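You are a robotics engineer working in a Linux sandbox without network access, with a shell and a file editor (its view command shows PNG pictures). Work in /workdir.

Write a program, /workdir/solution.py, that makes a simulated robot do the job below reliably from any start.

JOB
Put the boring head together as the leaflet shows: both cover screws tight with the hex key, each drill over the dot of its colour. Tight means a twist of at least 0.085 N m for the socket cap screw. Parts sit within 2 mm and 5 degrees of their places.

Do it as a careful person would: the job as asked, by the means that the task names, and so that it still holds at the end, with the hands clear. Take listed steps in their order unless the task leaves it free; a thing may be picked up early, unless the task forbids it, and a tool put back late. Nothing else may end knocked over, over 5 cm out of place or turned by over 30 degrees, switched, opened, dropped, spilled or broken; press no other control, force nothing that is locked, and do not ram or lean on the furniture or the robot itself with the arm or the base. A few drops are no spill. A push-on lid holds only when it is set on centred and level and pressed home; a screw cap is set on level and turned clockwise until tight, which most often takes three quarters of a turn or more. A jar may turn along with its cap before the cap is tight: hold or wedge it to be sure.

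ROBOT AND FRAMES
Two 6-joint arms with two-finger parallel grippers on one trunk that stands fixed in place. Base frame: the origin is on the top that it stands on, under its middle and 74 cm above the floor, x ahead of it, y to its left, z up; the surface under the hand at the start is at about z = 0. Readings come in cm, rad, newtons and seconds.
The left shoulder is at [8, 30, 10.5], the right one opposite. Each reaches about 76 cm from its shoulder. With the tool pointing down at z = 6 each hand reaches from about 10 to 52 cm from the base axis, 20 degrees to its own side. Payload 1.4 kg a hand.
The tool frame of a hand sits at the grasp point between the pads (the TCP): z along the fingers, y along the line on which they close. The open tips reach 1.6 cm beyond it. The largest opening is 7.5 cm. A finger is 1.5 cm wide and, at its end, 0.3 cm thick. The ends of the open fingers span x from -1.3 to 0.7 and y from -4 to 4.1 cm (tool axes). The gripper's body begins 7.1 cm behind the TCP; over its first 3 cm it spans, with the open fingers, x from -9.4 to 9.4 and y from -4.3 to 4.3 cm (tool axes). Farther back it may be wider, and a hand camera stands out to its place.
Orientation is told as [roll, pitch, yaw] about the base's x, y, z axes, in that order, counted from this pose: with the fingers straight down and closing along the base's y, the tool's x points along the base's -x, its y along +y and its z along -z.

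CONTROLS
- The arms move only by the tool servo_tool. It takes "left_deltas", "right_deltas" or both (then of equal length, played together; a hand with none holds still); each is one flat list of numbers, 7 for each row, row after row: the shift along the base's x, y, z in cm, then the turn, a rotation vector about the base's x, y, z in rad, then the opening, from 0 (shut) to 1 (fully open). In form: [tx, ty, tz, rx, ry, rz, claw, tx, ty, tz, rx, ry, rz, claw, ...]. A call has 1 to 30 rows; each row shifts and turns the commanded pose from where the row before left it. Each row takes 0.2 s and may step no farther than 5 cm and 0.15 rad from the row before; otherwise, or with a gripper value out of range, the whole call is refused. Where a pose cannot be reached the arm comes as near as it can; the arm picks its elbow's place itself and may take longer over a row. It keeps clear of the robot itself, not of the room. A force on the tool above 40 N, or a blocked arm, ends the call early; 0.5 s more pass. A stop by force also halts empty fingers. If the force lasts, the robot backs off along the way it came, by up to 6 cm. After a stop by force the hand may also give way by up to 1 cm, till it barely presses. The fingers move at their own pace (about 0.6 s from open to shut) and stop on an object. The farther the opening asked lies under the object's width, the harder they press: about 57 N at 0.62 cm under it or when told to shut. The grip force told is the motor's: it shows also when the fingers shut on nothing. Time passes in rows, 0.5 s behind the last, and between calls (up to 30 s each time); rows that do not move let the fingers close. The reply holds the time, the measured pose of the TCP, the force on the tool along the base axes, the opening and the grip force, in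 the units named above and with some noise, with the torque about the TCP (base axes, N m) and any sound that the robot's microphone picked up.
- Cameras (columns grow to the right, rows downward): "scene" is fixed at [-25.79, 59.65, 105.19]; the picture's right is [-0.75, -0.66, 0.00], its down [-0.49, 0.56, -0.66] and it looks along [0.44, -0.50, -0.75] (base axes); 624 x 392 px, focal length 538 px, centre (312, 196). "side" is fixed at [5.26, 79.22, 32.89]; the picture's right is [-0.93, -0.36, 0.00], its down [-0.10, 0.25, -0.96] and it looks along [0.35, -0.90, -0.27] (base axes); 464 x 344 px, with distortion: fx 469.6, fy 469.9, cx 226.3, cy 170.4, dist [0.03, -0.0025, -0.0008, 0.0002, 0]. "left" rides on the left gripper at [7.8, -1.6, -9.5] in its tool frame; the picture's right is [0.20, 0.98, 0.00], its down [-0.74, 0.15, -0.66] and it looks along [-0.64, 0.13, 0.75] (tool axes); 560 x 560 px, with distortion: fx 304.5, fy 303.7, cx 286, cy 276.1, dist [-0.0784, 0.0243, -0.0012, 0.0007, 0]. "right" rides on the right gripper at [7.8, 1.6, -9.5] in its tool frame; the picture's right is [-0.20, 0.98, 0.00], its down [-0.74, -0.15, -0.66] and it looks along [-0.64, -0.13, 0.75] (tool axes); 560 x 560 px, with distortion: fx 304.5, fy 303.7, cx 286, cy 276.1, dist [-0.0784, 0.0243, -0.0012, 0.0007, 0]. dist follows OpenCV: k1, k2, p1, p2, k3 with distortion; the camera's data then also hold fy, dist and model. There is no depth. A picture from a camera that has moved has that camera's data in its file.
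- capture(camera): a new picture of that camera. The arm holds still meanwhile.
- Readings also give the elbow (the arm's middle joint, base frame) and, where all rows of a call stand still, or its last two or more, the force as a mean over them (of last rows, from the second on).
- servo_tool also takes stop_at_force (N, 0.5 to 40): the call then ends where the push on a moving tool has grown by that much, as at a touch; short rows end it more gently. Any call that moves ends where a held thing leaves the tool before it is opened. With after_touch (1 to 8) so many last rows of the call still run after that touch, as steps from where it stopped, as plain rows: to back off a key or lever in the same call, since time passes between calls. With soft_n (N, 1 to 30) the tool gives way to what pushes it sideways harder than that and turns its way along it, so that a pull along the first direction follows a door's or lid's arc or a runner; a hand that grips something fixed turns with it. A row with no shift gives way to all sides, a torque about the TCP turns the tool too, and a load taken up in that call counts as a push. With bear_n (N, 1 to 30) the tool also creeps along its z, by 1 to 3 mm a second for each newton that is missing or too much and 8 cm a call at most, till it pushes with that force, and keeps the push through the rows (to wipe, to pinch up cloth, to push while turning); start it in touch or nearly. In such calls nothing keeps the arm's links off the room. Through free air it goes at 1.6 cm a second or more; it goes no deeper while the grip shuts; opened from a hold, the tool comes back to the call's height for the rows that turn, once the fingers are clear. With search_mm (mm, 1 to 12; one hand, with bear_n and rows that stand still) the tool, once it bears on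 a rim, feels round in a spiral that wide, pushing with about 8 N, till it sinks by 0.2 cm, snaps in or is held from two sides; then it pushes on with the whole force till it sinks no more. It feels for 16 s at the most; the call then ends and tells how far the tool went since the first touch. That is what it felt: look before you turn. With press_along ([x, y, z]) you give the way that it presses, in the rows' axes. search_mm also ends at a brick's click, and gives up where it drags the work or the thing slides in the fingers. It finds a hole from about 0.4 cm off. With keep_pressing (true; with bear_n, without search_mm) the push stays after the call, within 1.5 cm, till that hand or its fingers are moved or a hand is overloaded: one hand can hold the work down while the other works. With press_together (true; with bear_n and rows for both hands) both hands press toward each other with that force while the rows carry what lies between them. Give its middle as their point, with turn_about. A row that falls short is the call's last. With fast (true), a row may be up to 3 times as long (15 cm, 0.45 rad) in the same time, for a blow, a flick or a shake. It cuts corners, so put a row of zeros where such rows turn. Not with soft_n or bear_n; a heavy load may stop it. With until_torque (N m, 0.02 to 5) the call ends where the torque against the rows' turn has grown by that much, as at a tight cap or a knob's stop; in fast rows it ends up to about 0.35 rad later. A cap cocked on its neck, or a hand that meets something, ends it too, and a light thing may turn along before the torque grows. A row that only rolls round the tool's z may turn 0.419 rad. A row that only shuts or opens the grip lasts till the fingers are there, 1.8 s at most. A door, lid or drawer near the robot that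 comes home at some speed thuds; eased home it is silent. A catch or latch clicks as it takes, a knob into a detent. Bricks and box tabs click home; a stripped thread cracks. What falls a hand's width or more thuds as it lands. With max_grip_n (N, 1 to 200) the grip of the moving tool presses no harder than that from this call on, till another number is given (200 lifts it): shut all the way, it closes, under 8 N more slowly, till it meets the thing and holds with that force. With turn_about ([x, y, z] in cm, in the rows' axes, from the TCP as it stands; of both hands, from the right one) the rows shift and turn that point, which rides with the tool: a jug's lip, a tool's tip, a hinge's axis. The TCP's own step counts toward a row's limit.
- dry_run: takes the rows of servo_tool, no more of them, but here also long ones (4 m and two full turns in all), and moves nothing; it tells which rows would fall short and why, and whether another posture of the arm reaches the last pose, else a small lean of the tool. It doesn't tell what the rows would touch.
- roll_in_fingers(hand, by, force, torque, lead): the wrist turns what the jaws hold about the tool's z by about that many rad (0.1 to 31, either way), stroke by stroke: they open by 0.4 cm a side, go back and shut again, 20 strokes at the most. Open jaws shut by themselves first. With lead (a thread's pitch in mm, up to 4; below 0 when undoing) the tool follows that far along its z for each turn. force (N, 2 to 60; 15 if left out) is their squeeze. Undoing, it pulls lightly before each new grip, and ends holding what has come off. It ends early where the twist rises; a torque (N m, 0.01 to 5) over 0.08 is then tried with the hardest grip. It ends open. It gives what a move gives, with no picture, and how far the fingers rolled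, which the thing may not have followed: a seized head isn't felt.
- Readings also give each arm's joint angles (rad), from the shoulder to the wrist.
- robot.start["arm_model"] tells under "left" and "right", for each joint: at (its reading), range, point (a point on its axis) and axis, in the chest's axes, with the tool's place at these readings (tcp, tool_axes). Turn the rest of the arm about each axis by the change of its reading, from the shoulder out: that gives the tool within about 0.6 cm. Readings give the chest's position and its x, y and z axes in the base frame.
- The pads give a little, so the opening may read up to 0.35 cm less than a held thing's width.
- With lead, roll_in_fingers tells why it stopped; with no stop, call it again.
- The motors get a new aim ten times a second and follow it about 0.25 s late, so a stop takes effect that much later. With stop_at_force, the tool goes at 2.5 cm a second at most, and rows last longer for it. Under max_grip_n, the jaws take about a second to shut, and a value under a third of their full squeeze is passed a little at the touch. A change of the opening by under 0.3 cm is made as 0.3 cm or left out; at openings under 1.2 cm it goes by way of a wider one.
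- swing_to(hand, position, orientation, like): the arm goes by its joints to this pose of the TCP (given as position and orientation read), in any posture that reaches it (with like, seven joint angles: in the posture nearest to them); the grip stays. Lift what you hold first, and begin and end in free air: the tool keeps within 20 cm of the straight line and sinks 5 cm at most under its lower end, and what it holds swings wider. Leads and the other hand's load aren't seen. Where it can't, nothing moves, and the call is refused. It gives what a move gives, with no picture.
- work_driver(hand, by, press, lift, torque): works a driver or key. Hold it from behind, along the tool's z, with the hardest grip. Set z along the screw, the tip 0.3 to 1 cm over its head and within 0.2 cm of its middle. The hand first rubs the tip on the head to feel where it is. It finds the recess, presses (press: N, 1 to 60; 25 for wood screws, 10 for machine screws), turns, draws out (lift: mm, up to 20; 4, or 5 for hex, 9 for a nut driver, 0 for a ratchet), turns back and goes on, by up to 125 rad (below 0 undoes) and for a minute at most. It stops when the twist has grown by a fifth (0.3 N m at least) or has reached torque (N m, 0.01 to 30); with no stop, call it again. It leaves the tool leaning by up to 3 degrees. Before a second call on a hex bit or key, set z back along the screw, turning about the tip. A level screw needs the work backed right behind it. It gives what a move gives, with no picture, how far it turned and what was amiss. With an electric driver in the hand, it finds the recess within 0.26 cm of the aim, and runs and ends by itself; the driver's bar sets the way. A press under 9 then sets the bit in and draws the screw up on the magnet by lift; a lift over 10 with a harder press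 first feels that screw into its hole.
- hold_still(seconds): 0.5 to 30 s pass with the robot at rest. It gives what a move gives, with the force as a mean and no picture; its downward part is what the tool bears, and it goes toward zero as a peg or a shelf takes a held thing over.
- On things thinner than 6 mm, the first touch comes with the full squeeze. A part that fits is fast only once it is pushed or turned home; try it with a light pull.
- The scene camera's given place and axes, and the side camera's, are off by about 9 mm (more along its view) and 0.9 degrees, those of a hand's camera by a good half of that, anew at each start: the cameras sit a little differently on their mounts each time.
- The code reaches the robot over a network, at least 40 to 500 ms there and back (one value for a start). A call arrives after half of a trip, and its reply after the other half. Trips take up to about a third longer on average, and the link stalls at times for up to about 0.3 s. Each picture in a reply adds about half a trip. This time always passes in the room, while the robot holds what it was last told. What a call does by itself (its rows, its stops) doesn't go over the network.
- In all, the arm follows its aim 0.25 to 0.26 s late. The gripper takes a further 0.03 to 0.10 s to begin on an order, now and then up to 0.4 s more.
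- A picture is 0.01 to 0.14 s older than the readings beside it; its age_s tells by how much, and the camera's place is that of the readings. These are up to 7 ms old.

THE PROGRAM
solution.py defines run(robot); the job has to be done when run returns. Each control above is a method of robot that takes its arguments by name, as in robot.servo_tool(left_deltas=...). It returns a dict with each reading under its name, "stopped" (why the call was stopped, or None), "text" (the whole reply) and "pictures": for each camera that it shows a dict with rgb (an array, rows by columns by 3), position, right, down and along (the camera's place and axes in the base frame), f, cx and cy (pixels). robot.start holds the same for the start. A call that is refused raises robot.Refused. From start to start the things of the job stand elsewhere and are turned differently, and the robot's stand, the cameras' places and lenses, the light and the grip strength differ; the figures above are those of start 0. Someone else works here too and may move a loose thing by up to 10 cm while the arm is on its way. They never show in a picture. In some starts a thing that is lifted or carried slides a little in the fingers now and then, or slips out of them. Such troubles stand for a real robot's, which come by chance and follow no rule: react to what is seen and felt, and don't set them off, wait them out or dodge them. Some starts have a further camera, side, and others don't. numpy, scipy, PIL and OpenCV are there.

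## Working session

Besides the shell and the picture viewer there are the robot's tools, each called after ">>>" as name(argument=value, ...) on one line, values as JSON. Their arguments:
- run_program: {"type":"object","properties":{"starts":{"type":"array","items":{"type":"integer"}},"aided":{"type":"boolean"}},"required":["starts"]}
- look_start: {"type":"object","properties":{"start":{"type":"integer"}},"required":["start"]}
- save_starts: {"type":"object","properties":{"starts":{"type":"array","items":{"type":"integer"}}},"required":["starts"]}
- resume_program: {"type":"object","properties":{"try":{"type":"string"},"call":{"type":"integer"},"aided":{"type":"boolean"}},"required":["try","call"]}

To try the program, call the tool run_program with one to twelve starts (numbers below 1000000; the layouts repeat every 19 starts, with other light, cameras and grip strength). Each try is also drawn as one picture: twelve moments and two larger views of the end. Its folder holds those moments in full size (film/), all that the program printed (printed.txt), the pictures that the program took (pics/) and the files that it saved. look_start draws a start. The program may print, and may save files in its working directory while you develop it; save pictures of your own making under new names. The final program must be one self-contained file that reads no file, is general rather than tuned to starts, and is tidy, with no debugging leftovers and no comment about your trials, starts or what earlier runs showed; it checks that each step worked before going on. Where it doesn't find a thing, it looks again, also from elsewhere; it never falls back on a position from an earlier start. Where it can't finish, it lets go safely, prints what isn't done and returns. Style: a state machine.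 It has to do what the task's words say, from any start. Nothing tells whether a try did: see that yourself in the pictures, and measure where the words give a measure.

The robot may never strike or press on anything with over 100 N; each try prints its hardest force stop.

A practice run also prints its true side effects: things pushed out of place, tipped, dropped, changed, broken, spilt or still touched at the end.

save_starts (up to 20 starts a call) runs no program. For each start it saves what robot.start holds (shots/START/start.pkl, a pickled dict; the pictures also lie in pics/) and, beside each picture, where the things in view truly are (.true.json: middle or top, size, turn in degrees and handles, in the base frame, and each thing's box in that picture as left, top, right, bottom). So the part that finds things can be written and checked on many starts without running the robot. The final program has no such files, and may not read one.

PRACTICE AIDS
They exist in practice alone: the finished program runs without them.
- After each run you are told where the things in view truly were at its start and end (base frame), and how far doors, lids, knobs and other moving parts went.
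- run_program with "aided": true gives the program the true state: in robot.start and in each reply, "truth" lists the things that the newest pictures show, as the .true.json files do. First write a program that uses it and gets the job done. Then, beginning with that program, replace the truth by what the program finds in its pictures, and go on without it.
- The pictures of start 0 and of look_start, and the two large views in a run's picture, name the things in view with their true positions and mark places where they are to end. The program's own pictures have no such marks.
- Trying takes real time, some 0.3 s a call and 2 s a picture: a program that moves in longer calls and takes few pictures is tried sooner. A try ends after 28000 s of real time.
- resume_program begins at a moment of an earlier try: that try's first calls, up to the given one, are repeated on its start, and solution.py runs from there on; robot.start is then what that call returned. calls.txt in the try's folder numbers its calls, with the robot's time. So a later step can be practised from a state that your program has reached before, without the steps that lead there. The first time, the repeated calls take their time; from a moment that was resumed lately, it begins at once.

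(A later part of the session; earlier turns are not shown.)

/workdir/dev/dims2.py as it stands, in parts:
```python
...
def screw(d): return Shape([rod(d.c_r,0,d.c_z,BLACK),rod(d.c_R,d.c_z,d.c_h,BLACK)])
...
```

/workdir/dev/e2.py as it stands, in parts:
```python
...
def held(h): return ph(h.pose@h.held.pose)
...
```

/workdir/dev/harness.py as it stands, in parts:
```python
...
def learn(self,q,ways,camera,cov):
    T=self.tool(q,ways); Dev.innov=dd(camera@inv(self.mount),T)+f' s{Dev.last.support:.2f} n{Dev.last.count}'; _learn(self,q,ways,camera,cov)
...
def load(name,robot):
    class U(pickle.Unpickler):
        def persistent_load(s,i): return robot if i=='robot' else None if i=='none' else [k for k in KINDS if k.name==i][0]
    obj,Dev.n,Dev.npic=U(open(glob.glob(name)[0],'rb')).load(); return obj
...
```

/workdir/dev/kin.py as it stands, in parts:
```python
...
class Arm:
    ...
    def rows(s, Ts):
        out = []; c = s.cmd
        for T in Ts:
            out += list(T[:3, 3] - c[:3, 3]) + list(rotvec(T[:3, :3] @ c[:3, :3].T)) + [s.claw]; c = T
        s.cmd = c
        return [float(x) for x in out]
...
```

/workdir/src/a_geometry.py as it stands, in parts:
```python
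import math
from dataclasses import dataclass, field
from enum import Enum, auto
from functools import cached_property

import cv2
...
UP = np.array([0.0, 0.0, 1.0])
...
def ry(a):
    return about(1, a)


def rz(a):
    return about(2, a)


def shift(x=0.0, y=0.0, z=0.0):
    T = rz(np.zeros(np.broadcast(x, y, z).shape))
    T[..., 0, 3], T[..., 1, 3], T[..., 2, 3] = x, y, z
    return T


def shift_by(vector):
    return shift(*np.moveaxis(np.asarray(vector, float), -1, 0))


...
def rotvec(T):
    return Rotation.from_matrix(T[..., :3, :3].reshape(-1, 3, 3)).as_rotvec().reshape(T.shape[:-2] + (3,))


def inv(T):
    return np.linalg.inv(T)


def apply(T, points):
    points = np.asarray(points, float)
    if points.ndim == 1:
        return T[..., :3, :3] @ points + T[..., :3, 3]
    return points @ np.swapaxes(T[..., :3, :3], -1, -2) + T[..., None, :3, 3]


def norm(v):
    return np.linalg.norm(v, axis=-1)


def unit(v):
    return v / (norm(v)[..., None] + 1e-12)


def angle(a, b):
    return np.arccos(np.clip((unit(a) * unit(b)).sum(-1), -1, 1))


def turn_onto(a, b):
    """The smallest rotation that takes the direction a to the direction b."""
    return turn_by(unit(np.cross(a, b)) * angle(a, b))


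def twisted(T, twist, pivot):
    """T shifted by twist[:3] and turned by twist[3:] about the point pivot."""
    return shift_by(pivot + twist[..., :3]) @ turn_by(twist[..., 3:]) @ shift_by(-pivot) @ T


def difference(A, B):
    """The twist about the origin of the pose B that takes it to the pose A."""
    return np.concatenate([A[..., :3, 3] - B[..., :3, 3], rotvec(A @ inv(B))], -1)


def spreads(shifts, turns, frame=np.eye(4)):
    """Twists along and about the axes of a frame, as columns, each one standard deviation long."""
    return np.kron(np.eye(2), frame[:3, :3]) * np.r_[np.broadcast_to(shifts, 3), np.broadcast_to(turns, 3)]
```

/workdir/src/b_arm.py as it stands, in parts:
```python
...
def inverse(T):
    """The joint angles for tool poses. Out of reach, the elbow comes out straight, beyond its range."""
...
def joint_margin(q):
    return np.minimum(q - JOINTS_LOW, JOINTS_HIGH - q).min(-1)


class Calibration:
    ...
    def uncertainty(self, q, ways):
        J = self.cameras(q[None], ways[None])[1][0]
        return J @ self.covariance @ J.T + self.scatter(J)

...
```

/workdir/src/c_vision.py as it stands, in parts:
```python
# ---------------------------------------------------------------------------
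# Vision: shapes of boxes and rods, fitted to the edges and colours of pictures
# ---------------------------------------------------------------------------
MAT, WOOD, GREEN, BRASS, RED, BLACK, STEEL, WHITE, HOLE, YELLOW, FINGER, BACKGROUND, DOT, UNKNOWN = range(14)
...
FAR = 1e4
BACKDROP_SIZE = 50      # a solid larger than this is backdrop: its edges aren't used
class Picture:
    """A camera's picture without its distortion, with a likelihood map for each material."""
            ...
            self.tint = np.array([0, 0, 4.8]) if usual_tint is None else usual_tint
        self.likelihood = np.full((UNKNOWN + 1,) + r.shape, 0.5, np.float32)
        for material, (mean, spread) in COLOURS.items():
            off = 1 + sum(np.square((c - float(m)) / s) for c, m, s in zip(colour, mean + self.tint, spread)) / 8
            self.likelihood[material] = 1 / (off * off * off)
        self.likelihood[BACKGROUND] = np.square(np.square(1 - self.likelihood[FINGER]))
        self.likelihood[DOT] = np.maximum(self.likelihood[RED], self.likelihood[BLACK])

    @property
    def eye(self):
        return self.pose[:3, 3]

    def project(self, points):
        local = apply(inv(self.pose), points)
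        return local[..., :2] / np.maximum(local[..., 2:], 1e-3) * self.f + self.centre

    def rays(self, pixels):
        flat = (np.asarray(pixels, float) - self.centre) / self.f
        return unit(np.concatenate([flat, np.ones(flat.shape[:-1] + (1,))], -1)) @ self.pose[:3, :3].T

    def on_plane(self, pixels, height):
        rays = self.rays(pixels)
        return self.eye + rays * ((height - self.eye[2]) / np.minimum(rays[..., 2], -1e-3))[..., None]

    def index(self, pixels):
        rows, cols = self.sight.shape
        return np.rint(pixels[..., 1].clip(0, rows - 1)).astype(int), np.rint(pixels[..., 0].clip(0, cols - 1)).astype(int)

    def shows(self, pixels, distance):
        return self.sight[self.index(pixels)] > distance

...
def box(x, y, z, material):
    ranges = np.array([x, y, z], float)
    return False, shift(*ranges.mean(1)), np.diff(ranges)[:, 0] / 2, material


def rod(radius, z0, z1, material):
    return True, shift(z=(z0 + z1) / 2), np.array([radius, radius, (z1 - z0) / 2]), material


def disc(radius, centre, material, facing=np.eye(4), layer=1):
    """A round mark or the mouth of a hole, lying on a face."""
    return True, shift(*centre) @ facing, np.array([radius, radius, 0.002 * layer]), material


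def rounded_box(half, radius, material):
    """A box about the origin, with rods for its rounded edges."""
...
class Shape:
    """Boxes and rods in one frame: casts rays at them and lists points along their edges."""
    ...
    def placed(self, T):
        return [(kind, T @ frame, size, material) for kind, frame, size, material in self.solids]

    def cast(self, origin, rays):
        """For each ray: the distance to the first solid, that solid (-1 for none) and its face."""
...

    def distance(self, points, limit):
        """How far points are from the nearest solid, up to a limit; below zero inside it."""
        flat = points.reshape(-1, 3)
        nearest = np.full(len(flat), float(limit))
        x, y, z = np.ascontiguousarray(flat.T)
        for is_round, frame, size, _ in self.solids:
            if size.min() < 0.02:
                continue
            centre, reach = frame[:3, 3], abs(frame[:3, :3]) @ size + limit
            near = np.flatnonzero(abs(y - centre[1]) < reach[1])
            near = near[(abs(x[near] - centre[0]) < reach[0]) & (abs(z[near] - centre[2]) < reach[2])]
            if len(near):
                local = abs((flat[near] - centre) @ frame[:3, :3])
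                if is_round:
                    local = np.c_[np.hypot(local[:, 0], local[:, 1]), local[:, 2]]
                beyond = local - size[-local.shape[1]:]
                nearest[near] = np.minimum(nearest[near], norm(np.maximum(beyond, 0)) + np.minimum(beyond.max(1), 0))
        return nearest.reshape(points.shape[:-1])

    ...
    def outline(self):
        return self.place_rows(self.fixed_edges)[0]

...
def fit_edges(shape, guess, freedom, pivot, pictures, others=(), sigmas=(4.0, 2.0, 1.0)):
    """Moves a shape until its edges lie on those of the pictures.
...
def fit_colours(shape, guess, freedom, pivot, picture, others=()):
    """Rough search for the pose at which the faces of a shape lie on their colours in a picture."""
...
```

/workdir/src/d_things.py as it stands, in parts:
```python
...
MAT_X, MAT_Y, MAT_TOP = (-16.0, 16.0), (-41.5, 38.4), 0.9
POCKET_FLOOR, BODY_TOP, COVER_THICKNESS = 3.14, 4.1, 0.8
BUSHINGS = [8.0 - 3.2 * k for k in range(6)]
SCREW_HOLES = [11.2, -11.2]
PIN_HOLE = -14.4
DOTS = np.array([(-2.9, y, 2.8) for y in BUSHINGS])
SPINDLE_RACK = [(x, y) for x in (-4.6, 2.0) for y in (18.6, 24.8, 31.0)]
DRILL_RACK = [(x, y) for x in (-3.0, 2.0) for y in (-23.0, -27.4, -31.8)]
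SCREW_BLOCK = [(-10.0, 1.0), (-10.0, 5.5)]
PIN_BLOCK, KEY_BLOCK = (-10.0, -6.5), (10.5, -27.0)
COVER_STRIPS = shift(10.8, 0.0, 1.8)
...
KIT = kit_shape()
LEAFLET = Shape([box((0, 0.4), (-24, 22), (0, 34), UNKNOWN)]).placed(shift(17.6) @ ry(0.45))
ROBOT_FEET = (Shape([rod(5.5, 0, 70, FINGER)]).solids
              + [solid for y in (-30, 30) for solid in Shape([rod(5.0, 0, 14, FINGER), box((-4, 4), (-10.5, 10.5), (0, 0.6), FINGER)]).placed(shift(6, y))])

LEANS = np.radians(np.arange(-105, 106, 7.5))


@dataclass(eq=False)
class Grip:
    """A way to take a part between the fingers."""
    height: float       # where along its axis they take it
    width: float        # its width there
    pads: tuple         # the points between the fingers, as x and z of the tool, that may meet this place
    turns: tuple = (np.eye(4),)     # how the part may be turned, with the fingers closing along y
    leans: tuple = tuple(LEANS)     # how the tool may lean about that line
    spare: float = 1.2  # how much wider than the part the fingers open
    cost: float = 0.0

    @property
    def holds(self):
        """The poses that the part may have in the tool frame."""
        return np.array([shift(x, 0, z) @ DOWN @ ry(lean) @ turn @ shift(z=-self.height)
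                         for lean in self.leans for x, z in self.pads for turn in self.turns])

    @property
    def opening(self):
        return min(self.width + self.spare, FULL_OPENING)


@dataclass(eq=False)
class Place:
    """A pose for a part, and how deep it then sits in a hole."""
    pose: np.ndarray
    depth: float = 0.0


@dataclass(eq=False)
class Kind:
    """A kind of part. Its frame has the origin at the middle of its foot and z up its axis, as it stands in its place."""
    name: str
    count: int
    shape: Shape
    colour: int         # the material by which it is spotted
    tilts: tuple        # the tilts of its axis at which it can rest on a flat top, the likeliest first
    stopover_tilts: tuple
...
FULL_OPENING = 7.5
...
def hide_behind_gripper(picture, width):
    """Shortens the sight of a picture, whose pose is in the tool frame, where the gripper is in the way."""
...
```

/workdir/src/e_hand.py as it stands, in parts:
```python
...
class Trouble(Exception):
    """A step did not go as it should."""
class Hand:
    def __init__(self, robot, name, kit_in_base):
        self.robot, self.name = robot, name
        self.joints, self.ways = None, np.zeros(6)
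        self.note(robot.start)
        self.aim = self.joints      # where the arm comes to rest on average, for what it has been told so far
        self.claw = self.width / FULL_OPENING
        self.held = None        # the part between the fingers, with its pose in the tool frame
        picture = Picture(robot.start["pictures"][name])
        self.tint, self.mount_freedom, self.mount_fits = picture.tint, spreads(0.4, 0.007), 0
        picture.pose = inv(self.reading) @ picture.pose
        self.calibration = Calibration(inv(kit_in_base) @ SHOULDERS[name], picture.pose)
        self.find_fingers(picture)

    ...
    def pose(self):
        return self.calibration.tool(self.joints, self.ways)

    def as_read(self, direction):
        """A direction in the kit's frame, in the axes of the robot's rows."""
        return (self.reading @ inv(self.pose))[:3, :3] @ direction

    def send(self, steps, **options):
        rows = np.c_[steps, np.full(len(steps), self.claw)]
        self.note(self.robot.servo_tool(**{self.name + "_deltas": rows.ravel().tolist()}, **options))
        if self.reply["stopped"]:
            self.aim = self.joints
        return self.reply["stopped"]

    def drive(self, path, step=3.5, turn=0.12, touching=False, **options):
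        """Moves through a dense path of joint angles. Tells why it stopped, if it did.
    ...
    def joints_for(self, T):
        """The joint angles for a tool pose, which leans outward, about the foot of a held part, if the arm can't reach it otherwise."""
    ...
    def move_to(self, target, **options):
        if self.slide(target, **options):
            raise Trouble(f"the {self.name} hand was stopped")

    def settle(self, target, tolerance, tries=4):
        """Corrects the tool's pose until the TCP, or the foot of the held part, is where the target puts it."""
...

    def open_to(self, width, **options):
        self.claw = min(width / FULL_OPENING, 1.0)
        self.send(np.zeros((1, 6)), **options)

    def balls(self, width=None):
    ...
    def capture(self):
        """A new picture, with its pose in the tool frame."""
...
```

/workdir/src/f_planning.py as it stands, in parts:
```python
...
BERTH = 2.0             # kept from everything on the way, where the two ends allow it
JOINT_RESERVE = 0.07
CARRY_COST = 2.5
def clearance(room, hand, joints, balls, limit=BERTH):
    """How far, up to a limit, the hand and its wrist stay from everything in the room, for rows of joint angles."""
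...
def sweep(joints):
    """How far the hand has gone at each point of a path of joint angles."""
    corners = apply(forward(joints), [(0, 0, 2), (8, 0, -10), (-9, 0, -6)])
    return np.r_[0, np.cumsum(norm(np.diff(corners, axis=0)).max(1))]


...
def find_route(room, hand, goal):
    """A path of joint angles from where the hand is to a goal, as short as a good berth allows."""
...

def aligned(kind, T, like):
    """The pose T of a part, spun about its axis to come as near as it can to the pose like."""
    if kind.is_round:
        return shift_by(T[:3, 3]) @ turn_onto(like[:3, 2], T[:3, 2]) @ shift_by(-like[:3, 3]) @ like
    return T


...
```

```bash
cd /workdir/dev && cat ../runs/008_start1/log.txt | tail -12; cat ../runs/009_start2/log.txt | tail -8; python - <<'E'
import pickle,glob
for run in ('008_start1','009_start2'):
    f=open(f'/workdir/runs/{run}/calls.pkl','rb'); L=[]
    while True:
        try: L.append(pickle.load(f))
        except EOFError: break
    for i,(n,kw,r) in enumerate(L):
        if r.get('stopped'):
            for j in range(i-4,min(i+3,len(L))):
                n,kw,r=L[j]; h='left' if 'left' in str(kw)[:30] else 'right'
                print(run,j,n,len(kw.get(h+'_deltas',[]))//7,r.get('time_s'),r.get(h+'_position'),r.get(h+'_gripper_width'),r.get(h+'_grip_force'),r.get('stopped'))
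            print(L[i][2]['text'][:900])
E
```

```text
#35 p14 75s [('cover', array([10.86, -0.05,  2.16])), ('spindle', array([ 3.72, 35.38,  3.44])), ('spindle', array([ 6.18, 27.22,  3.39])), ('spindle', array([11.58, 29.82,  3.38])), ('red drill', array([ -2.99, -31.78,   4.11])), ('red drill', array([  1.94, -23.  ,   4.06])), ('red drill', array([  1.93, -31.76,   4.09])), ('black drill', array([ -2.99, -27.4 ,   4.05])), ('black drill', array([  2.02, -27.43,   3.99])), ('screw', array([ -4.56, -17.83,   1.17])), ('black drill', array([ -2.98, -22.99,   4.08])), ('spindle', array([-12.1 ,  20.13,   3.62])), ('spindle', array([11.8 , 21.17,  3.35])), ('spindle', array([-15.78,  -3.51,   3.45])), ('index pin', array([ 13.6 , -23.59,   3.3 ])), ('key', array([ 10.48, -27.01,   5.51])), ('screw', array([-13.74,  27.69,   1.85]))]
#35 p14 75s CARRY left [-15.79 -3.48 0.85] t0.8 h-75 [1.01 0.00 4.67] t165.0 h180 2.660364988352489
#39 p15 81s look left [-0.01  0.09  0.01] [-0.1  0.1  0.1] s0.81 n1374
#42 p16 83s look left [-0.03 -0.04  0.05] [0.1 0.  0. ] s0.81 n991
#45 p16 87s taken F[ 0.8 -0.2 -3.9] T[-0.04 -0.03  0.03] w1.52 g53.7
#46 p17 87s look left [-0.07  0.   -0.03] [ 0.1  0.1 -0.1] s0.82 n1389
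#46 p17 87s held True s0.62 n144 [-0.02  0.01  0.04] [ 0.   0.5 -0. ] [-15.87 -3.37 4.17] t2.1 h-51
#47 p17 89s   !! servo_tool stopped in row 5 (left hand): the held thing left the tool; the commanded pose is now the measured one []
#49 p15 95s left [-0.10 -8.05 2.17] t0.8 h37 True
#49 p15 95s CARRY left [-11.24 11.22 1.03] t0.4 h-11 [1.01 0.00 4.67] t165.0 h180 2.6925389947552976
#54 p16 108s look left [-0.13  0.09 -0.05] [0.1 0.2 0.4] s0.82 n1293
#58 p17 111s look left [ 0.03  0.03 -0.08] [0.2 0.1 0.1] s0.81 n854
#64 p17 117s taken F[-0.3  0.6 -4.5] T[-0.03 -0.04 -0.02] w1.50 g52.4
#65 p18 117s look left [0.01 0.   0.01] [ 0.1 -0.  -0.1] s0.82 n1246
#65 p18 117s held True s0.72 n149 [ 0.05 -0.   -0.04] [ 0.1  0.1 -0. ] [-11.37 11.28 4.49] t1.1 h-30
#66 p18 120s   !! servo_tool stopped in row 4 (left hand): the held thing left the tool; the commanded pose is now the measured one []
008_start1 43 servo_tool 1 84.7 [21.26, 1.32, 5.89] 2.77 0.1 None
008_start1 44 servo_tool 1 85.7 [21.23, 1.3, 5.88] 1.52 53.8 None
008_start1 45 servo_tool 2 86.8 [21.35, 1.36, 9.18] 1.52 53.7 None
008_start1 46 capture 0 None None None None None
008_start1 47 servo_tool 6 89.4 [35.28, -3.07, 12.68] 0.0 41.8 stopped in row 5 (left hand): the held thing left the tool; the commanded pose is now the measured one
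time_s: 89.4
left_position: [35.28, -3.07, 12.68]
left_orientation: [-0.038, -0.285, -0.729]
left_wrist_force: [1.0, 0.2, 0.6]
left_torque: [0.01, 0.04, -0.05]
left_gripper_width: 0.0
left_grip_force: 41.8
left_joint angles: [0.833, 0.593, 0.0, 1.035, 1.225, 1.562, 0.099]
left_elbow: [17.29, 17.61, 32.39]
right_position: [18.0, -57.03, 17.14]
right_orientation: [-0.011, -0.393, -1.138]
right_wrist_force: [-0.8, -1.0, 0.2]
right_torque: [0.02, -0.01, 0.02]
right_gripper_width: 7.49
right_grip_force: 0.1
right_joint angles: [-1.147, -0.093, 0.0, 1.735, 1.107, 1.58, -0.007]
right_elbow: [5.8, -29.59, 36.81]
left joints allow a turn about the tool's z of: [2.269, -1.92]
chest position: [0.0, -0.0, 10.51]
chest axes: [[1.0, 0.0, 0.0], [0.0, 1.0, 0.0], [0.0, 0.0, 1.0]]
stopped in row 5 (left hand): the held thing left the tool; the commanded pose is now the measured one
009_start2 62 servo_tool 1 115.2 [26.18, 16.01, 5.85] 2.79 0.1 None
009_start2 63 servo_tool 1 116.3 [26.19, 16.02, 5.86] 1.5 51.5 None
009_start2 64 servo_tool 2 117.3 [26.22, 16.06, 9.36] 1.5 52.4 None
009_start2 65 capture 0 None None None None None
009_start2 66 servo_tool 5 119.6 [33.06, 7.9, 11.93] 0.0 39.5 stopped in row 4 (left hand): the held thing left the tool; the commanded pose is now the measured one
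time_s: 119.6
left_position: [33.06, 7.9, 11.93]
left_orientation: [0.005, -0.267, -0.981]
left_wrist_force: [0.3, 1.4, -0.3]
left_torque: [-0.01, -0.01, -0.01]
left_gripper_width: 0.0
left_grip_force: 39.5
left_joint angles: [0.688, 0.216, 0.0, 1.595, 1.073, 1.501, -0.284]
left_elbow: [11.89, 25.1, 36.31]
right_position: [17.81, -56.72, 17.02]
right_orientation: [0.0, -0.384, -1.16]
right_wrist_force: [0.2, -1.1, -0.5]
right_torque: [0.01, -0.02, 0.02]
right_gripper_width: 2.73
right_grip_force: 0.0
right_joint angles: [-1.155, -0.098, 0.0, 1.744, 1.112, 1.573, 0.005]
right_elbow: [5.79, -29.5, 36.79]
left joints allow a turn about the tool's z of: [1.745, -2.443]
chest position: [0.0, 0.01, 10.5]
chest axes: [[1.0, 0.0, 0.0], [0.0, 1.0, 0.0], [0.0, 0.0, 1.0]]
stopped in row 4 (left hand): the held thing left the tool; the commanded pose is now the measured one
```

```bash
cd /workdir && grep -n "def ground_under" -A8 old/src3/*.py; tail -40 runs/027_start3/log.txt | cut -c1-200; cat runs/009_start3/log.txt | cut -c1-190 | head -40
```

```text
old/src3/d_things.py:48:def ground_under(point):
old/src3/d_things.py-49-    return 20.0 - float(KIT.cast(np.r_[point[:2], 20.0], -UP[None])[0].clip(0, 20)[0])
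old/src3/d_things.py-50-
old/src3/d_things.py-51-
old/src3/d_things.py-52-@dataclass(eq=False)
old/src3/d_things.py-53-class Kind:
old/src3/d_things.py-54-    """A kind of part. Its frame has the origin at the middle of its foot and z up its axis, as it stands in its place."""
old/src3/d_things.py-55-    name: str
old/src3/d_things.py-56-    count: int
#414 p97 586s held True firm s0.67 n98 e0.3 slid s0.70 [ 0.01 -0.01  0.15] [-0.6 -0.5 -0.2] [ 0.01 -0.   -0.  ] [ 0.  -0.   0.1] [0.00 -11.13 5.94] t0.4 h101
#418 p97 590s   touch [ -0.04 -11.12   4.64] [-0.03 -11.21 5.05] t0.4 h-140 F[ 2.5  2.3 10.6] T[-0.13  0.19 -0.07] w1.28 g51.2
#419 p97 593s   turned False [0.08 -11.06 5.04] t0.5 h-171 top 5.44 c[ -0.04 -11.12] F[2.7 2.7 8.2] T[-0.04  0.1   0.04] w1.28 g50.9 0.61
#420 p97 597s   turned False [0.05 -11.23 5.07] t0.5 h134 top 5.44 c[ -0.03 -11.17] F[-1.3 -1.   2.3] T[-0.08 -0.11  0.07] w1.28 g50.4 -1.46
#423 p98 603s held True firm s0.70 n99 e0.3 slid s0.73 [ 0.   -0.02  0.15] [-0.6 -0.5 -0.2] [ 0.   -0.   -0.01] [-0.   0.1 -0.1] [0.05 -11.06 6.08] t0.4 h169
#426 p98 606s   touch [ -0.03 -11.17   4.64] [-0.01 -11.14 5.03] t0.3 h-146 F[ 1.7  2.5 10.9] T[-0.13  0.22 -0.04] w1.28 g51.7
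#427 p98 609s   turned False [0.02 -11.05 4.97] t0.6 h-162 top 5.44 c[ -0.03 -11.17] F[-3.7 -3.4  7.8] T[0.06 0.04 0.04] w1.28 g51.7 0.61
#428 p98 613s   turned False [-0.00 -11.18 4.97] t0.7 h151 top 5.44 c[ -0.02 -11.16] F[-3.9 -4.8  4.3] T[-0.04 -0.04  0.09] w1.28 g51.1 -1.46
#431 p99 619s held True firm s0.70 n99 e2.1 slid s0.72 [ 0.02 -0.02  0.08] [-0.2 -0.1 -0.1] [-0.03  0.   -0.03] [0.  0.5 0.1] [0.01 -11.15 6.01] t0.8 h131
#435 p99 623s   touch [ -0.02 -11.16   4.54] [-0.01 -11.15 5.02] t0.3 h178 F[ 1.4  2.  12.4] T[-0.14  0.22 -0.02] w1.28 g51.0
#436 p99 625s   turned False [-0.03 -11.05 4.94] t0.5 h-149 top 5.34 c[ -0.02 -11.16] F[-3.1 -2.8  6.3] T[-0.01  0.14  0.07] w1.28 g50.7 0.6
#437 p99 627s   !! servo_tool stopped in row 6 (right hand): the torque grew by the amount asked; the commanded pose is now the measured one []
#437 p99 627s   turned True [0.09 -11.15 5.02] t0.7 h176 top 5.34 c[ -0.01 -11.15] F[-0.6 -0.1  0.8] T[-0.01  0.02  0.02] w1.28 g50.6 -0.1
#438 p99 628s   touch [ -0.01 -11.15   4.59] [0.13 -11.17 4.96] t0.5 h177 F[-3.8 -2.6  5.9] T[ 0.01 -0.05 -0.02] w1.28 g51.2
#439 p99 629s a -1.008 is -0.997 [0.11 -11.15 4.96] t0.6 h-160 F[ 1.8  2.1 10.8] T[-0.03  0.03  0.17] w1.28 g51.3
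#440 p99 630s a -1.048 is -1.025 [0.10 -11.16 4.95] t0.6 h-171 F[ 1.9  1.5 10.4] T[ 0.   -0.02  0.25] w1.28 g51.0
#441 p99 631s a -1.088 is -1.061 [0.12 -11.17 4.95] t0.6 h-170 F[ 2.3  1.2 11.1] T[-0.01  0.    0.3 ] w1.28 g51.5
#442 p99 632s a -1.128 is -1.103 [0.11 -11.17 4.95] t0.6 h-173 F[ 1.8  1.3 10.8] T[-0.02 -0.03  0.26] w1.28 g51.2
#443 p99 632s a -1.168 is -1.137 [0.12 -11.19 4.94] t0.5 h-175 F[-3.1 -2.5  7.2] T[ 0.06 -0.13  0.36] w1.28 g50.8
#444 p99 633s a -1.208 is -1.175 [0.10 -11.21 4.93] t0.6 h-173 F[ 1.   1.1 11.9] T[-0.01 -0.05  0.35] w1.28 g51.0
#445 p99 634s a -1.248 is -1.211 [0.12 -11.22 4.96] t0.5 h174 F[ 1.2  2.1 10.9] T[-0.01 -0.12  0.44] w1.28 g50.9
#446 p99 635s a -1.288 is -1.249 [0.09 -11.17 4.94] t0.6 h-175 F[ 0.3 -0.7 10.7] T[ 0.05 -0.22  0.31] w1.28 g51.1
#447 p99 636s a -1.328 is -1.287 [0.10 -11.17 4.95] t0.6 h-166 F[ 0.5 -1.3  9.9] T[-0.1  -0.19  0.38] w1.28 g50.7
#448 p99 637s a -1.368 is -1.322 [0.11 -11.18 4.95] t0.5 h-167 F[ 0.6  1.9 10.1] T[-0.05 -0.24  0.42] w1.28 g50.7
#449 p99 638s a -1.408 is -1.361 [0.12 -11.16 4.97] t0.5 h-176 F[-3.3 -2.7  6.1] T[ 0.   -0.23  0.44] w1.28 g51.1
#450 p99 638s a -1.448 is -1.403 [0.11 -11.17 4.98] t0.6 h-179 F[-2.7 -3.2  7. ] T[ 0.03 -0.22  0.49] w1.28 g50.9
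#451 p99 639s a -1.488 is -1.441 [0.08 -11.18 4.94] t0.4 h177 F[-2.6 -4.1  7.1] T[ 0.   -0.27  0.47] w1.28 g51.0
#452 p99 640s a -1.528 is -1.476 [0.09 -11.18 4.96] t0.5 h168 F[ 2.5  1.6 10.7] T[ 0.04 -0.15  0.56] w1.28 g50.8
#453 p99 641s a -1.568 is -1.513 [0.13 -11.21 4.96] t0.4 h156 F[-4.1 -3.8  5.4] T[ 0.04 -0.29  0.56] w1.28 g51.4
#454 p99 642s a -1.608 is -1.547 [0.11 -11.21 4.95] t0.5 h160 F[-2.7 -3.1  7. ] T[ 0.04 -0.34  0.55] w1.28 g51.3
#455 p99 643s a -1.648 is -1.591 [0.11 -11.20 4.96] t0.5 h159 F[-2.6 -3.5  5.5] T[ 0.03 -0.34  0.6 ] w1.28 g51.4
#456 p99 644s a -1.688 is -1.624 [0.12 -11.22 4.96] t0.5 h170 F[-0.2  0.9  8.9] T[-0.25 -0.26  0.65] w1.28 g50.9
#457 p99 644s a -1.728 is -1.667 [0.11 -11.22 4.96] t0.4 h161 F[-4.5 -3.6  5.7] T[ 0.01 -0.37  0.68] w1.28 g51.2
#458 p99 645s a -1.768 is -1.703 [0.09 -11.22 4.96] t0.4 h157 F[-2.9 -3.7  5.4] T[-0.07 -0.34  0.7 ] w1.28 g51.2
#459 p99 646s a -1.808 is -1.740 [0.10 -11.20 4.97] t0.6 h152 F[-2.7 -4.4  6. ] T[ 0.01 -0.34  0.73] w1.28 g50.6
#460 p99 647s a -1.848 is -1.773 [0.10 -11.22 4.98] t0.5 h129 F[-3.6 -3.5  6.2] T[ 0.06 -0.37  0.75] w1.28 g51.6
#461 p99 648s a -1.888 is -1.817 [0.10 -11.22 4.96] t0.6 h147 F[-3.1 -5.   4.9] T[ 0.01 -0.34  0.84] w1.28 g50.9
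#462 p99 649s a -1.928 is -1.849 [0.10 -11.20 4.94] t0.7 h158 F[-0.8 -3.   8.5] T[-0.11  0.13  0.83] w1.28 g51.1
#463 p99 650s a -1.968 is -1.891 [0.08 -11.23 4.95] t0.6 h134 F[-4.  -4.8  6.3] T[ 0.04 -0.36  0.83] w1.28 g51.1
#463 p99 650s    text: right joints allow a turn about the tool's z of: [0.873, -3.316]
#37 p15 79s [('cover', array([10.82, -0.01,  2.22])), ('red drill', array([ -3.08, -31.77,   4.06])), ('red drill', array([  2.04, -23.02,   3.98])), ('spindle', array([ 8.15, 17.24,  3.41])
#37 p15 79s CARRY right [-10.92 9.20 0.88] t0.4 h40 [1.01 0.00 4.67] t165.0 h180 2.6627267218048964
#41 p16 83s look right [ 0.15 -0.06 -0.02] [-0.2  0.2 -0.2] s0.81 n1298
#46 p17 88s look right [ 0.02 -0.01 -0.02] [ 0. -0.  0.] s0.79 n1031
#52 p17 94s taken F[-3.2 -6.8 -2.9] T[ 0.06 -0.03 -0.01] w1.51 g51.5
#53 p18 94s look right [-0.13  0.04  0.04] [ 0.1 -0.1  0.2] s0.80 n1218
#53 p18 94s held True s0.63 n141 [-0.12 -0.01  0.  ] [ 0.2  0.7 -0.1] [-10.91 9.24 4.67] t0.9 h69
#55 p19 96s look right [ 0.13 -0.13 -0.13] [-0.2 -0.  -0.2] s0.76 n1780
#55 p19 96s held True s0.62 n136 [ 0.06 -0.   -0.05] [ 0. -1.  0.] [-0.14 -8.19 5.47] t0.3 h-175
#60 p20 100s look right [-0.05  0.08  0.03] [ 0.2 -0.   0.1] s0.74 n1692
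#60 p20 100s held True s0.60 n135 [ 0.04  0.01 -0.04] [-0.2 -0.1  0.1] [-0.11 -7.95 3.51] t0.4 h-33
#63 p20 103s over [0.02 -7.99 3.49] t0.2 h-61 F[-4.4 -4.2 -2.3] T[0.02 0.04 0.01] w1.51 g50.7
#64 p20 121s pressed [0.05 -7.99 1.97] t0.8 h75 F[-0.8 -1.  11. ] T[-0.03  0.05  0.04] w1.51 g51.6
#64 p20 121s    text: right joints allow a turn about the tool's z of: [2.094, -2.094] | the right tool went since the first touch: [0.03, 0.06, 0.01]
#65 p21 121s look right [-0.03 -0.03  0.13] [ 0.  -0.1  0.1] s0.73 n1562
#65 p21 121s held True s0.61 n119 [ 0.05  0.01 -0.07] [-0.1  0.6  0. ] [-0.06 -8.07 2.16] t1.3 h61
#68 p22 124s look right [ 0.03  0.07 -0.09] [ 0.   0.  -0.1] s0.75 n1553
#68 p22 124s left [-0.06 -8.07 2.16] t1.3 h61 True
#68 p22 124s CARRY left [8.14 17.23 0.81] t0.3 h41 [1.01 0.00 4.67] t165.0 h180 2.6966878474197644
#73 p23 135s look left [0.04 0.1  0.07] [ 0.2 -0.1  0.2] s0.77 n403
#78 p24 140s look left [-0.02 -0.06 -0.02] [ 0.2  0.  -0. ] s0.69 n263
#84 p24 146s taken F[-4.6  1.3 -3.8] T[-0.04 -0.04  0.07] w1.54 g51.3
#85 p25 146s look left [-0.02 -0.14  0.01] [ 0.1  0.  -0.2] s0.78 n421
#85 p25 146s held True s0.60 n137 [ 0.01 -0.01 -0.05] [-0.3  0.1  0.1] [7.92 17.30 4.41] t1.2 h-21
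#88 p26 150s look left [-0.    0.15 -0.07] [0.3 0.2 0.1] s0.81 n943
#88 p26 150s held True s0.60 n136 [-0.01  0.    0.01] [-0.1  0.4  0. ] [0.13 -4.77 5.52] t0.6 h-63
#94 p27 155s look left [ 0.05 -0.04 -0.03] [-0.1  0.2  0. ] s0.80 n671
#94 p27 155s held True s0.60 n136 [ 0.02 -0.01 -0.03] [ 0.  0. -0.] [-0.02 -4.81 3.45] t0.3 h43
#98 p27 159s over [0.10 -4.89 3.62] t0.2 h-168 F[-3.6  3.7 -3. ] T[-0.03  0.02 -0.02] w1.52 g50.8
#99 p27 176s pressed [0.10 -4.81 3.03] t2.2 h154 F[-2.3  2.1  6.1] T[-0.04 -0.21  0.04] w1.52 g51.6
#99 p27 176s    text: left joints allow a turn about the tool's z of: [1.571, -2.618] | the left tool went since the first touch: [-0.07, 0.0, -0.01]
#100 p28 176s look left [ 0.05 -0.03  0.05] [-0.1 -0.1  0.1] s0.80 n598
#100 p28 176s held True s0.60 n131 [ 0.  0. -0.] [ 0.  0. -0.] [0.14 -4.84 3.09] t2.3 h154
#103 p29 179s look left [-0.04 -0.02 -0.03] [ 0.1  0.  -0.1] s0.81 n812
#103 p29 179s left [0.14 -4.84 3.09] t2.3 h154 False
#103 p29 179s CARRY left [-14.32 16.16 0.97] t0.8 h103 [1.01 0.00 4.67] t165.0 h180 2.701276711487757
#107 p30 184s look left [-0.02  0.1  -0.09] [-0.2  0.   0.1] s0.79 n1605
#111 p31 188s look left [-0.01  0.    0.01] [-0.  -0.  -0.1] s0.80 n1154
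#117 p31 194s taken F[-0.8 -1.2 -3.3] T[ 0.02 -0.03  0.05] w1.50 g50.9
#118 p32 194s look left [ 0.02  0.01 -0.01] [ 0.1 -0.  -0.1] s0.79 n1585
```

```bash
cd /workdir && python - <<'E'
import re
p='src/a_geometry.py'; s=open(p).read()
s=s.replace("from dataclasses import dataclass, field\n","from dataclasses import dataclass\n").replace("from functools import cached_property\n","from functools import cache, cached_property\nfrom typing import Callable\n")
open(p,'w').write(s)

p='src/c_vision.py'; s=open(p).read()
s=s.replace('''    def distance(self, points, limit):
''','''    def heights(self, places):
        """How high the solids reach over places, given by rows that begin with x and y."""
        eye = UP * FAR / 2
        rays = unit(np.c_[places[:, :2], np.zeros(len(places))] - eye)
        return (eye[2] + rays[:, 2] * self.cast(eye, rays)[0]).clip(0)

    def distance(self, points, limit):
''')
open(p,'w').write(s)

p='src/d_things.py'; s=open(p).read()
a=s.index("LEANS = np.radians"); b=s.index("# ---------------------------------------------------------------------------\n# The gripper")
s=s[:a]+'''LEANS = np.radians(np.arange(-105, 106, 7.5))


@dataclass(eq=False)
class Grip:
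    """A way to take a part between the fingers."""
    height: float       # where along its axis they take it
    width: float        # its width there
    pads: tuple         # the points between the fingers, as x and z of the tool, that may meet this place
    turns: tuple = (np.eye(4),)     # how the part may be turned, with the fingers closing along y
    leans: tuple = tuple(LEANS)     # how the tool may lean about that line
    spare: float = 1.2  # how much wider than the part the fingers open
    cost: float = 0.0

    @property
    def holds(self):
        """The poses that the part may have in the tool frame."""
        return np.array([shift(x, 0, z) @ DOWN @ ry(lean) @ turn @ shift(z=-self.height)
                         for lean in self.leans for x, z in self.pads for turn in self.turns])

    @property
    def opening(self):
        return min(self.width + self.spare, FULL_OPENING)


@dataclass(eq=False)
class Place:
    """A pose for a part, and how deep it then sits in a hole."""
    pose: np.ndarray
    depth: float = 0.0


@dataclass(eq=False)
class Kind:
    """A kind of part. Its frame has the origin at the middle of its foot and z up its axis, as it stands in its place."""
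    name: str
    count: int
    shape: Shape
    colour: int         # the material by which it is spotted
    places: list        # where it belongs in the head
    sockets: list       # where the racks hold it
    tilts: tuple        # the tilts of its axis at which it can rest on a flat top, the likeliest first
    stopover_tilts: tuple
    grips: list
    lift: float = 3.6   # how far straight up from a place the hand begins and ends
    is_round: bool = True

    @cached_property
    def length(self):
        return float(self.shape.outline[:, 2].max())

    @property
    def middle(self):
        return UP * self.length / 2

    @cached_property
    def mark(self):
        """The middle of what shows its colour."""
        return self.shape.frames[self.shape.materials[:-1] == self.colour, :3, 3].mean(0)

    def resting(self, tilt, heading, place):
        """Its pose at rest on a top, with its middle over a place."""
        T = rz(heading) @ ry(tilt)
        middle = apply(T, self.middle)
        return shift(place[0] - middle[0], place[1] - middle[1], place[2] - apply(T, self.shape.outline)[:, 2].min()) @ T

    def spins(self, T):
        """The pose T in each of the spins about its axis in which it looks the same and may be held."""
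        if not self.is_round:
            return T @ rz(np.array([0, math.pi]))
        tilt = tilt_of(T)
        level = shift_by(T[:3, 3]) @ rz(heading_of(T)) @ ry(tilt)
        return level @ rz(np.arange(0, 2 * math.pi, math.pi / 12 if math.sin(tilt) < 0.3 else math.pi))

    def aligned(self, T, like):
        """The pose T, spun about its axis to come as near to the pose like as it can while it looks the same."""
        if self.is_round:
            return shift_by(T[:3, 3]) @ turn_onto(like[:3, 2], T[:3, 2]) @ shift_by(-like[:3, 3]) @ like
        return T if T[:3, 1] @ like[:3, 1] > 0 else T @ rz(math.pi)


def holes(spots, floor, top):
    return [Place(shift(*spot, floor), top - floor) for spot in spots]


def drill_kind(name, colour):
    shape = Shape([rod(0.49, 0, 2.55, STEEL), rod(0.34, 2.55, 5.25, colour), rod(0.39, 5.25, 5.45, STEEL), rod(0.08, 5.45, 5.7, STEEL)])
    return Kind(name, 3, shape, colour, DRILL_PLACES, holes(DRILL_RACK, 1.2, 2.5), tilts=(0, 1.6), stopover_tilts=(0, 1.6),
                grips=[Grip(4.4, 0.8, ((0, 0.3), (0, 1.15)))])


DRILL_PLACES = holes([(0, y) for y in BUSHINGS], 4.85, 7.25)
TIGHT_SCREW_FOOT = 3.5
CROSSWISE = (rz(math.pi / 2),)
SCREW_PADS = ((0, 1.25), (0.3, 1.35), (-0.3, 1.35))
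# Held by its handle, the key has its axis through the wrist's centre, so that the arm stays put while it turns the key.
HANDLE_GRIP = Grip(8.2, 1.35, ((-1.5, -2.5),), CROSSWISE, (0.2,), spare=2.0)

SPINDLE = Kind(
    "spindle", 6, Shape([rod(0.49, 0, 1.08, STEEL), rod(1.66, 1.08, 1.84, BRASS), rod(0.79, 1.84, 5.17, STEEL), disc(0.49, (0, 0, 5.17), HOLE)]),
    BRASS, holes([(0, y) for y in BUSHINGS[::-1]], 2.08, POCKET_FLOOR), holes(SPINDLE_RACK, 1.1, 2.1),
    tilts=(0, 0.78, 1.78), stopover_tilts=(0, 0.78), grips=[Grip(3.9, 1.57, ((0, 0.3), (0, 0.9)))])
COVER = Kind(
    "cover", 1, Shape([box((-2.72, 2.72), (-12.5, 12.5), (0, COVER_THICKNESS), STEEL)]
                      + [disc(0.81, (0, y, COVER_THICKNESS), HOLE) for y in BUSHINGS] + [disc(0.3, (0, y, COVER_THICKNESS), HOLE) for y in SCREW_HOLES]),
    STEEL, [Place(shift(z=BODY_TOP), 3.15)], [Place(COVER_STRIPS)],
    tilts=(0,), stopover_tilts=(0,), grips=[Grip(0.45, 5.44, ((0, 1.25), (0.3, 1.25)), CROSSWISE, spare=2.0)], lift=4.0, is_round=False)
SCREW = Kind(
    "screw", 2, Shape([rod(0.275, 0.04, 1.4, BLACK), rod(0.47, 1.4, 1.97, BLACK)]),
    BLACK, holes([(0, y) for y in SCREW_HOLES[::-1]], 4.0, BODY_TOP + COVER_THICKNESS), holes(SCREW_BLOCK, 0.9, 2.1),
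    tilts=(1.4, 0.7, math.pi), stopover_tilts=(1.4,),
    grips=[Grip(1.7, 1.0, SCREW_PADS),
           Grip(1.0, 2.05, SCREW_PADS, [rz(a) @ ry(1.4) for a in (math.pi / 2, -math.pi / 2)], LEANS[8:21], spare=0.9, cost=2.0)])
KEY = Kind(
    "key", 1, Shape([rod(0.28, 0, 7.4, STEEL)] + Shape(rounded_box((0.8, 3.6, 0.8), 0.3, YELLOW)).placed(shift(z=8.2))),
    YELLOW, [], holes([KEY_BLOCK], 1.1, 3.9) + holes(SCREW_BLOCK, 0.9, 2.1),
    tilts=(1.5,), stopover_tilts=(), grips=[HANDLE_GRIP, Grip(5.5, 0.55, ((0, 1.1),), cost=3.0)], lift=5.8, is_round=False)
RED_DRILL, BLACK_DRILL = drill_kind("red drill", RED), drill_kind("black drill", BLACK)
PIN = Kind(
    "index pin", 1, Shape([rod(0.375, 0, 1.83, BRASS), rod(0.68, 1.83, 3.45, BRASS), rod(0.22, 3.45, 4.9, BRASS)]),
    BRASS, holes([(0, PIN_HOLE)], 2.27, BODY_TOP), holes([PIN_BLOCK], 0.9, 2.3),
    tilts=(0, 1.42, 1.85), stopover_tilts=(0, 1.42), grips=[Grip(2.75, 1.36, ((0, 0.9), (0, 1.1))), Grip(4.3, 0.5, ((0, 1.1),), cost=2.0)])
KINDS = (SPINDLE, COVER, SCREW, KEY, RED_DRILL, BLACK_DRILL, PIN)


@dataclass(eq=False)
class Part:
    kind: Kind
    pose: np.ndarray
    seen_from: float = math.inf     # the distance from which its pose was measured
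    place: Place = None     # where it is seated in the head, once it is
    doubts: int = 0         # how many pictures in a row have not shown it there
    tight: bool = False

    @property
    def solids(self):
        return self.kind.shape.placed(self.pose)

    @property
    def middle(self):
        return apply(self.pose, self.kind.middle)

    def update(self, pose, seen_from):
        """Takes over a measured pose, and notes whether that is one of its places."""
        self.pose, self.seen_from, self.doubts, self.place = pose, seen_from, 0, None
        for place in self.kind.places:
            gaps = apply(pose, self.kind.shape.outline) - apply(self.kind.aligned(place.pose, pose), self.kind.shape.outline)
            if seen_from < 30 and norm(gaps[:, :2]).mean() < 0.2 and -0.7 < gaps[:, 2].max() < 0.16:
                self.place = place


'''+s[b:]
open(p,'w').write(s)

p='src/a_geometry.py'; s=open(p).read()
s=s.replace('''def turn_onto(a, b):''','''def tilt_of(T):
    return float(angle(T[:3, 2], UP))


def heading_of(T):
    """The direction toward which the z axis of a pose is tilted."""
    return math.atan2(T[1, 2], T[0, 2])


def yaw_of(T):
    return math.atan2(T[1, 0], T[0, 0])


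def turn_onto(a, b):''')
open(p,'w').write(s)

p='src/e_hand.py'; s=open(p).read()
s=s.replace('''        self.held = None        # the part between the fingers, with its pose in the tool frame
''','''        self.held, self.grip = None, None       # the part between the fingers, with its pose in the tool frame, and how they hold it
''')
s=s.replace('''    def as_read(self, direction):
        """A direction in the kit's frame, in the axes of the robot's rows."""
        return (self.reading @ inv(self.pose))[:3, :3] @ direction

''','''    @property
    def has_lost_hold(self):
        return self.held is not None and self.width < self.grip.width / 2

''')
s=s.replace('''            self.aim = self.joints
        return self.reply["stopped"]
''','''            self.aim = self.joints
        if self.has_lost_hold:
            raise Trouble(f"the {self.held.kind.name} slipped out of the {self.name} hand")
        return self.reply["stopped"]
''')
s=s.replace('''    def open_to(self, width, **options):
        self.claw = min(width / FULL_OPENING, 1.0)
        self.send(np.zeros((1, 6)), **options)
''','''    def rise(self, height):
        self.move_to(shift(z=height) @ self.pose)

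    def open_to(self, width):
        self.claw = min(width / FULL_OPENING, 1.0)
        self.send(np.zeros((1, 6)))
''')
open(p,'w').write(s)

p='src/f_planning.py'; s=open(p).read()
a=s.index("def aligned(")
s=s[:a]+'''@dataclass(eq=False)
class Grasp:
    """A hand with a grip, and the poses in the tool frame that a part may have in it."""
    hand: Hand
    grip: Grip
    holds: np.ndarray

    def costs(self, room, kind, poses, least=0.02):
        """The cost of taking or leaving a part with each hold at each pose; infinite where the arm can't or the hand would touch."""
        hand, tools = self.hand, poses @ inv(self.holds)[:, None]
        joints = hand.calibration.joints(shift(z=np.linspace(0, 3.2, 3))[:, None, None] @ tools)
        margin = joint_margin(joints).min(0)
        balls = hand.balls(self.grip.opening)
        lowest = (apply(tools, balls[::5, :3])[..., 2] - balls[::5, 3]).min(-1)
        good = (margin > JOINT_RESERVE + least / 2) & (tools[..., 2, 2] < -0.3) & (lowest > least)
        costs = np.full(margin.shape, np.inf)
        if good.any():
            joints, room = joints[:, good], Shape(room.solids + kind.shape.placed(poses[0]))
            clear = clearance(room, hand, joints[0], balls, 0.6)
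            clear[clear > least] = np.minimum(clear[clear > least], clearance(room, hand, joints[1:, clear > least], balls, 0.6).min(0))
            cost = (5 * np.maximum(0.3 - margin[good], 0) + 3 * np.maximum(0.5 - clear, 0) + np.arccos(-tools[good][:, 2, 2]) ** 2
                    + 0.3 * joints[0, :, 4] ** 2 + 0.1 * joints[0, :, 5] ** 2)
            costs[good] = np.where(clear > least, cost, np.inf)
        return costs


@dataclass(eq=False)
class Station:
    """The poses that a part may have at a place, and a function from a grasp to its costs there by hold and pose."""
    poses: np.ndarray
    depth: float
    costs: Callable


@dataclass(eq=False)
class Carry:
    """A hand takes a part at one pose and leaves it at a place, with the part's pose in the tool frame in between."""
    hand: Hand = None
    grip: Grip = None
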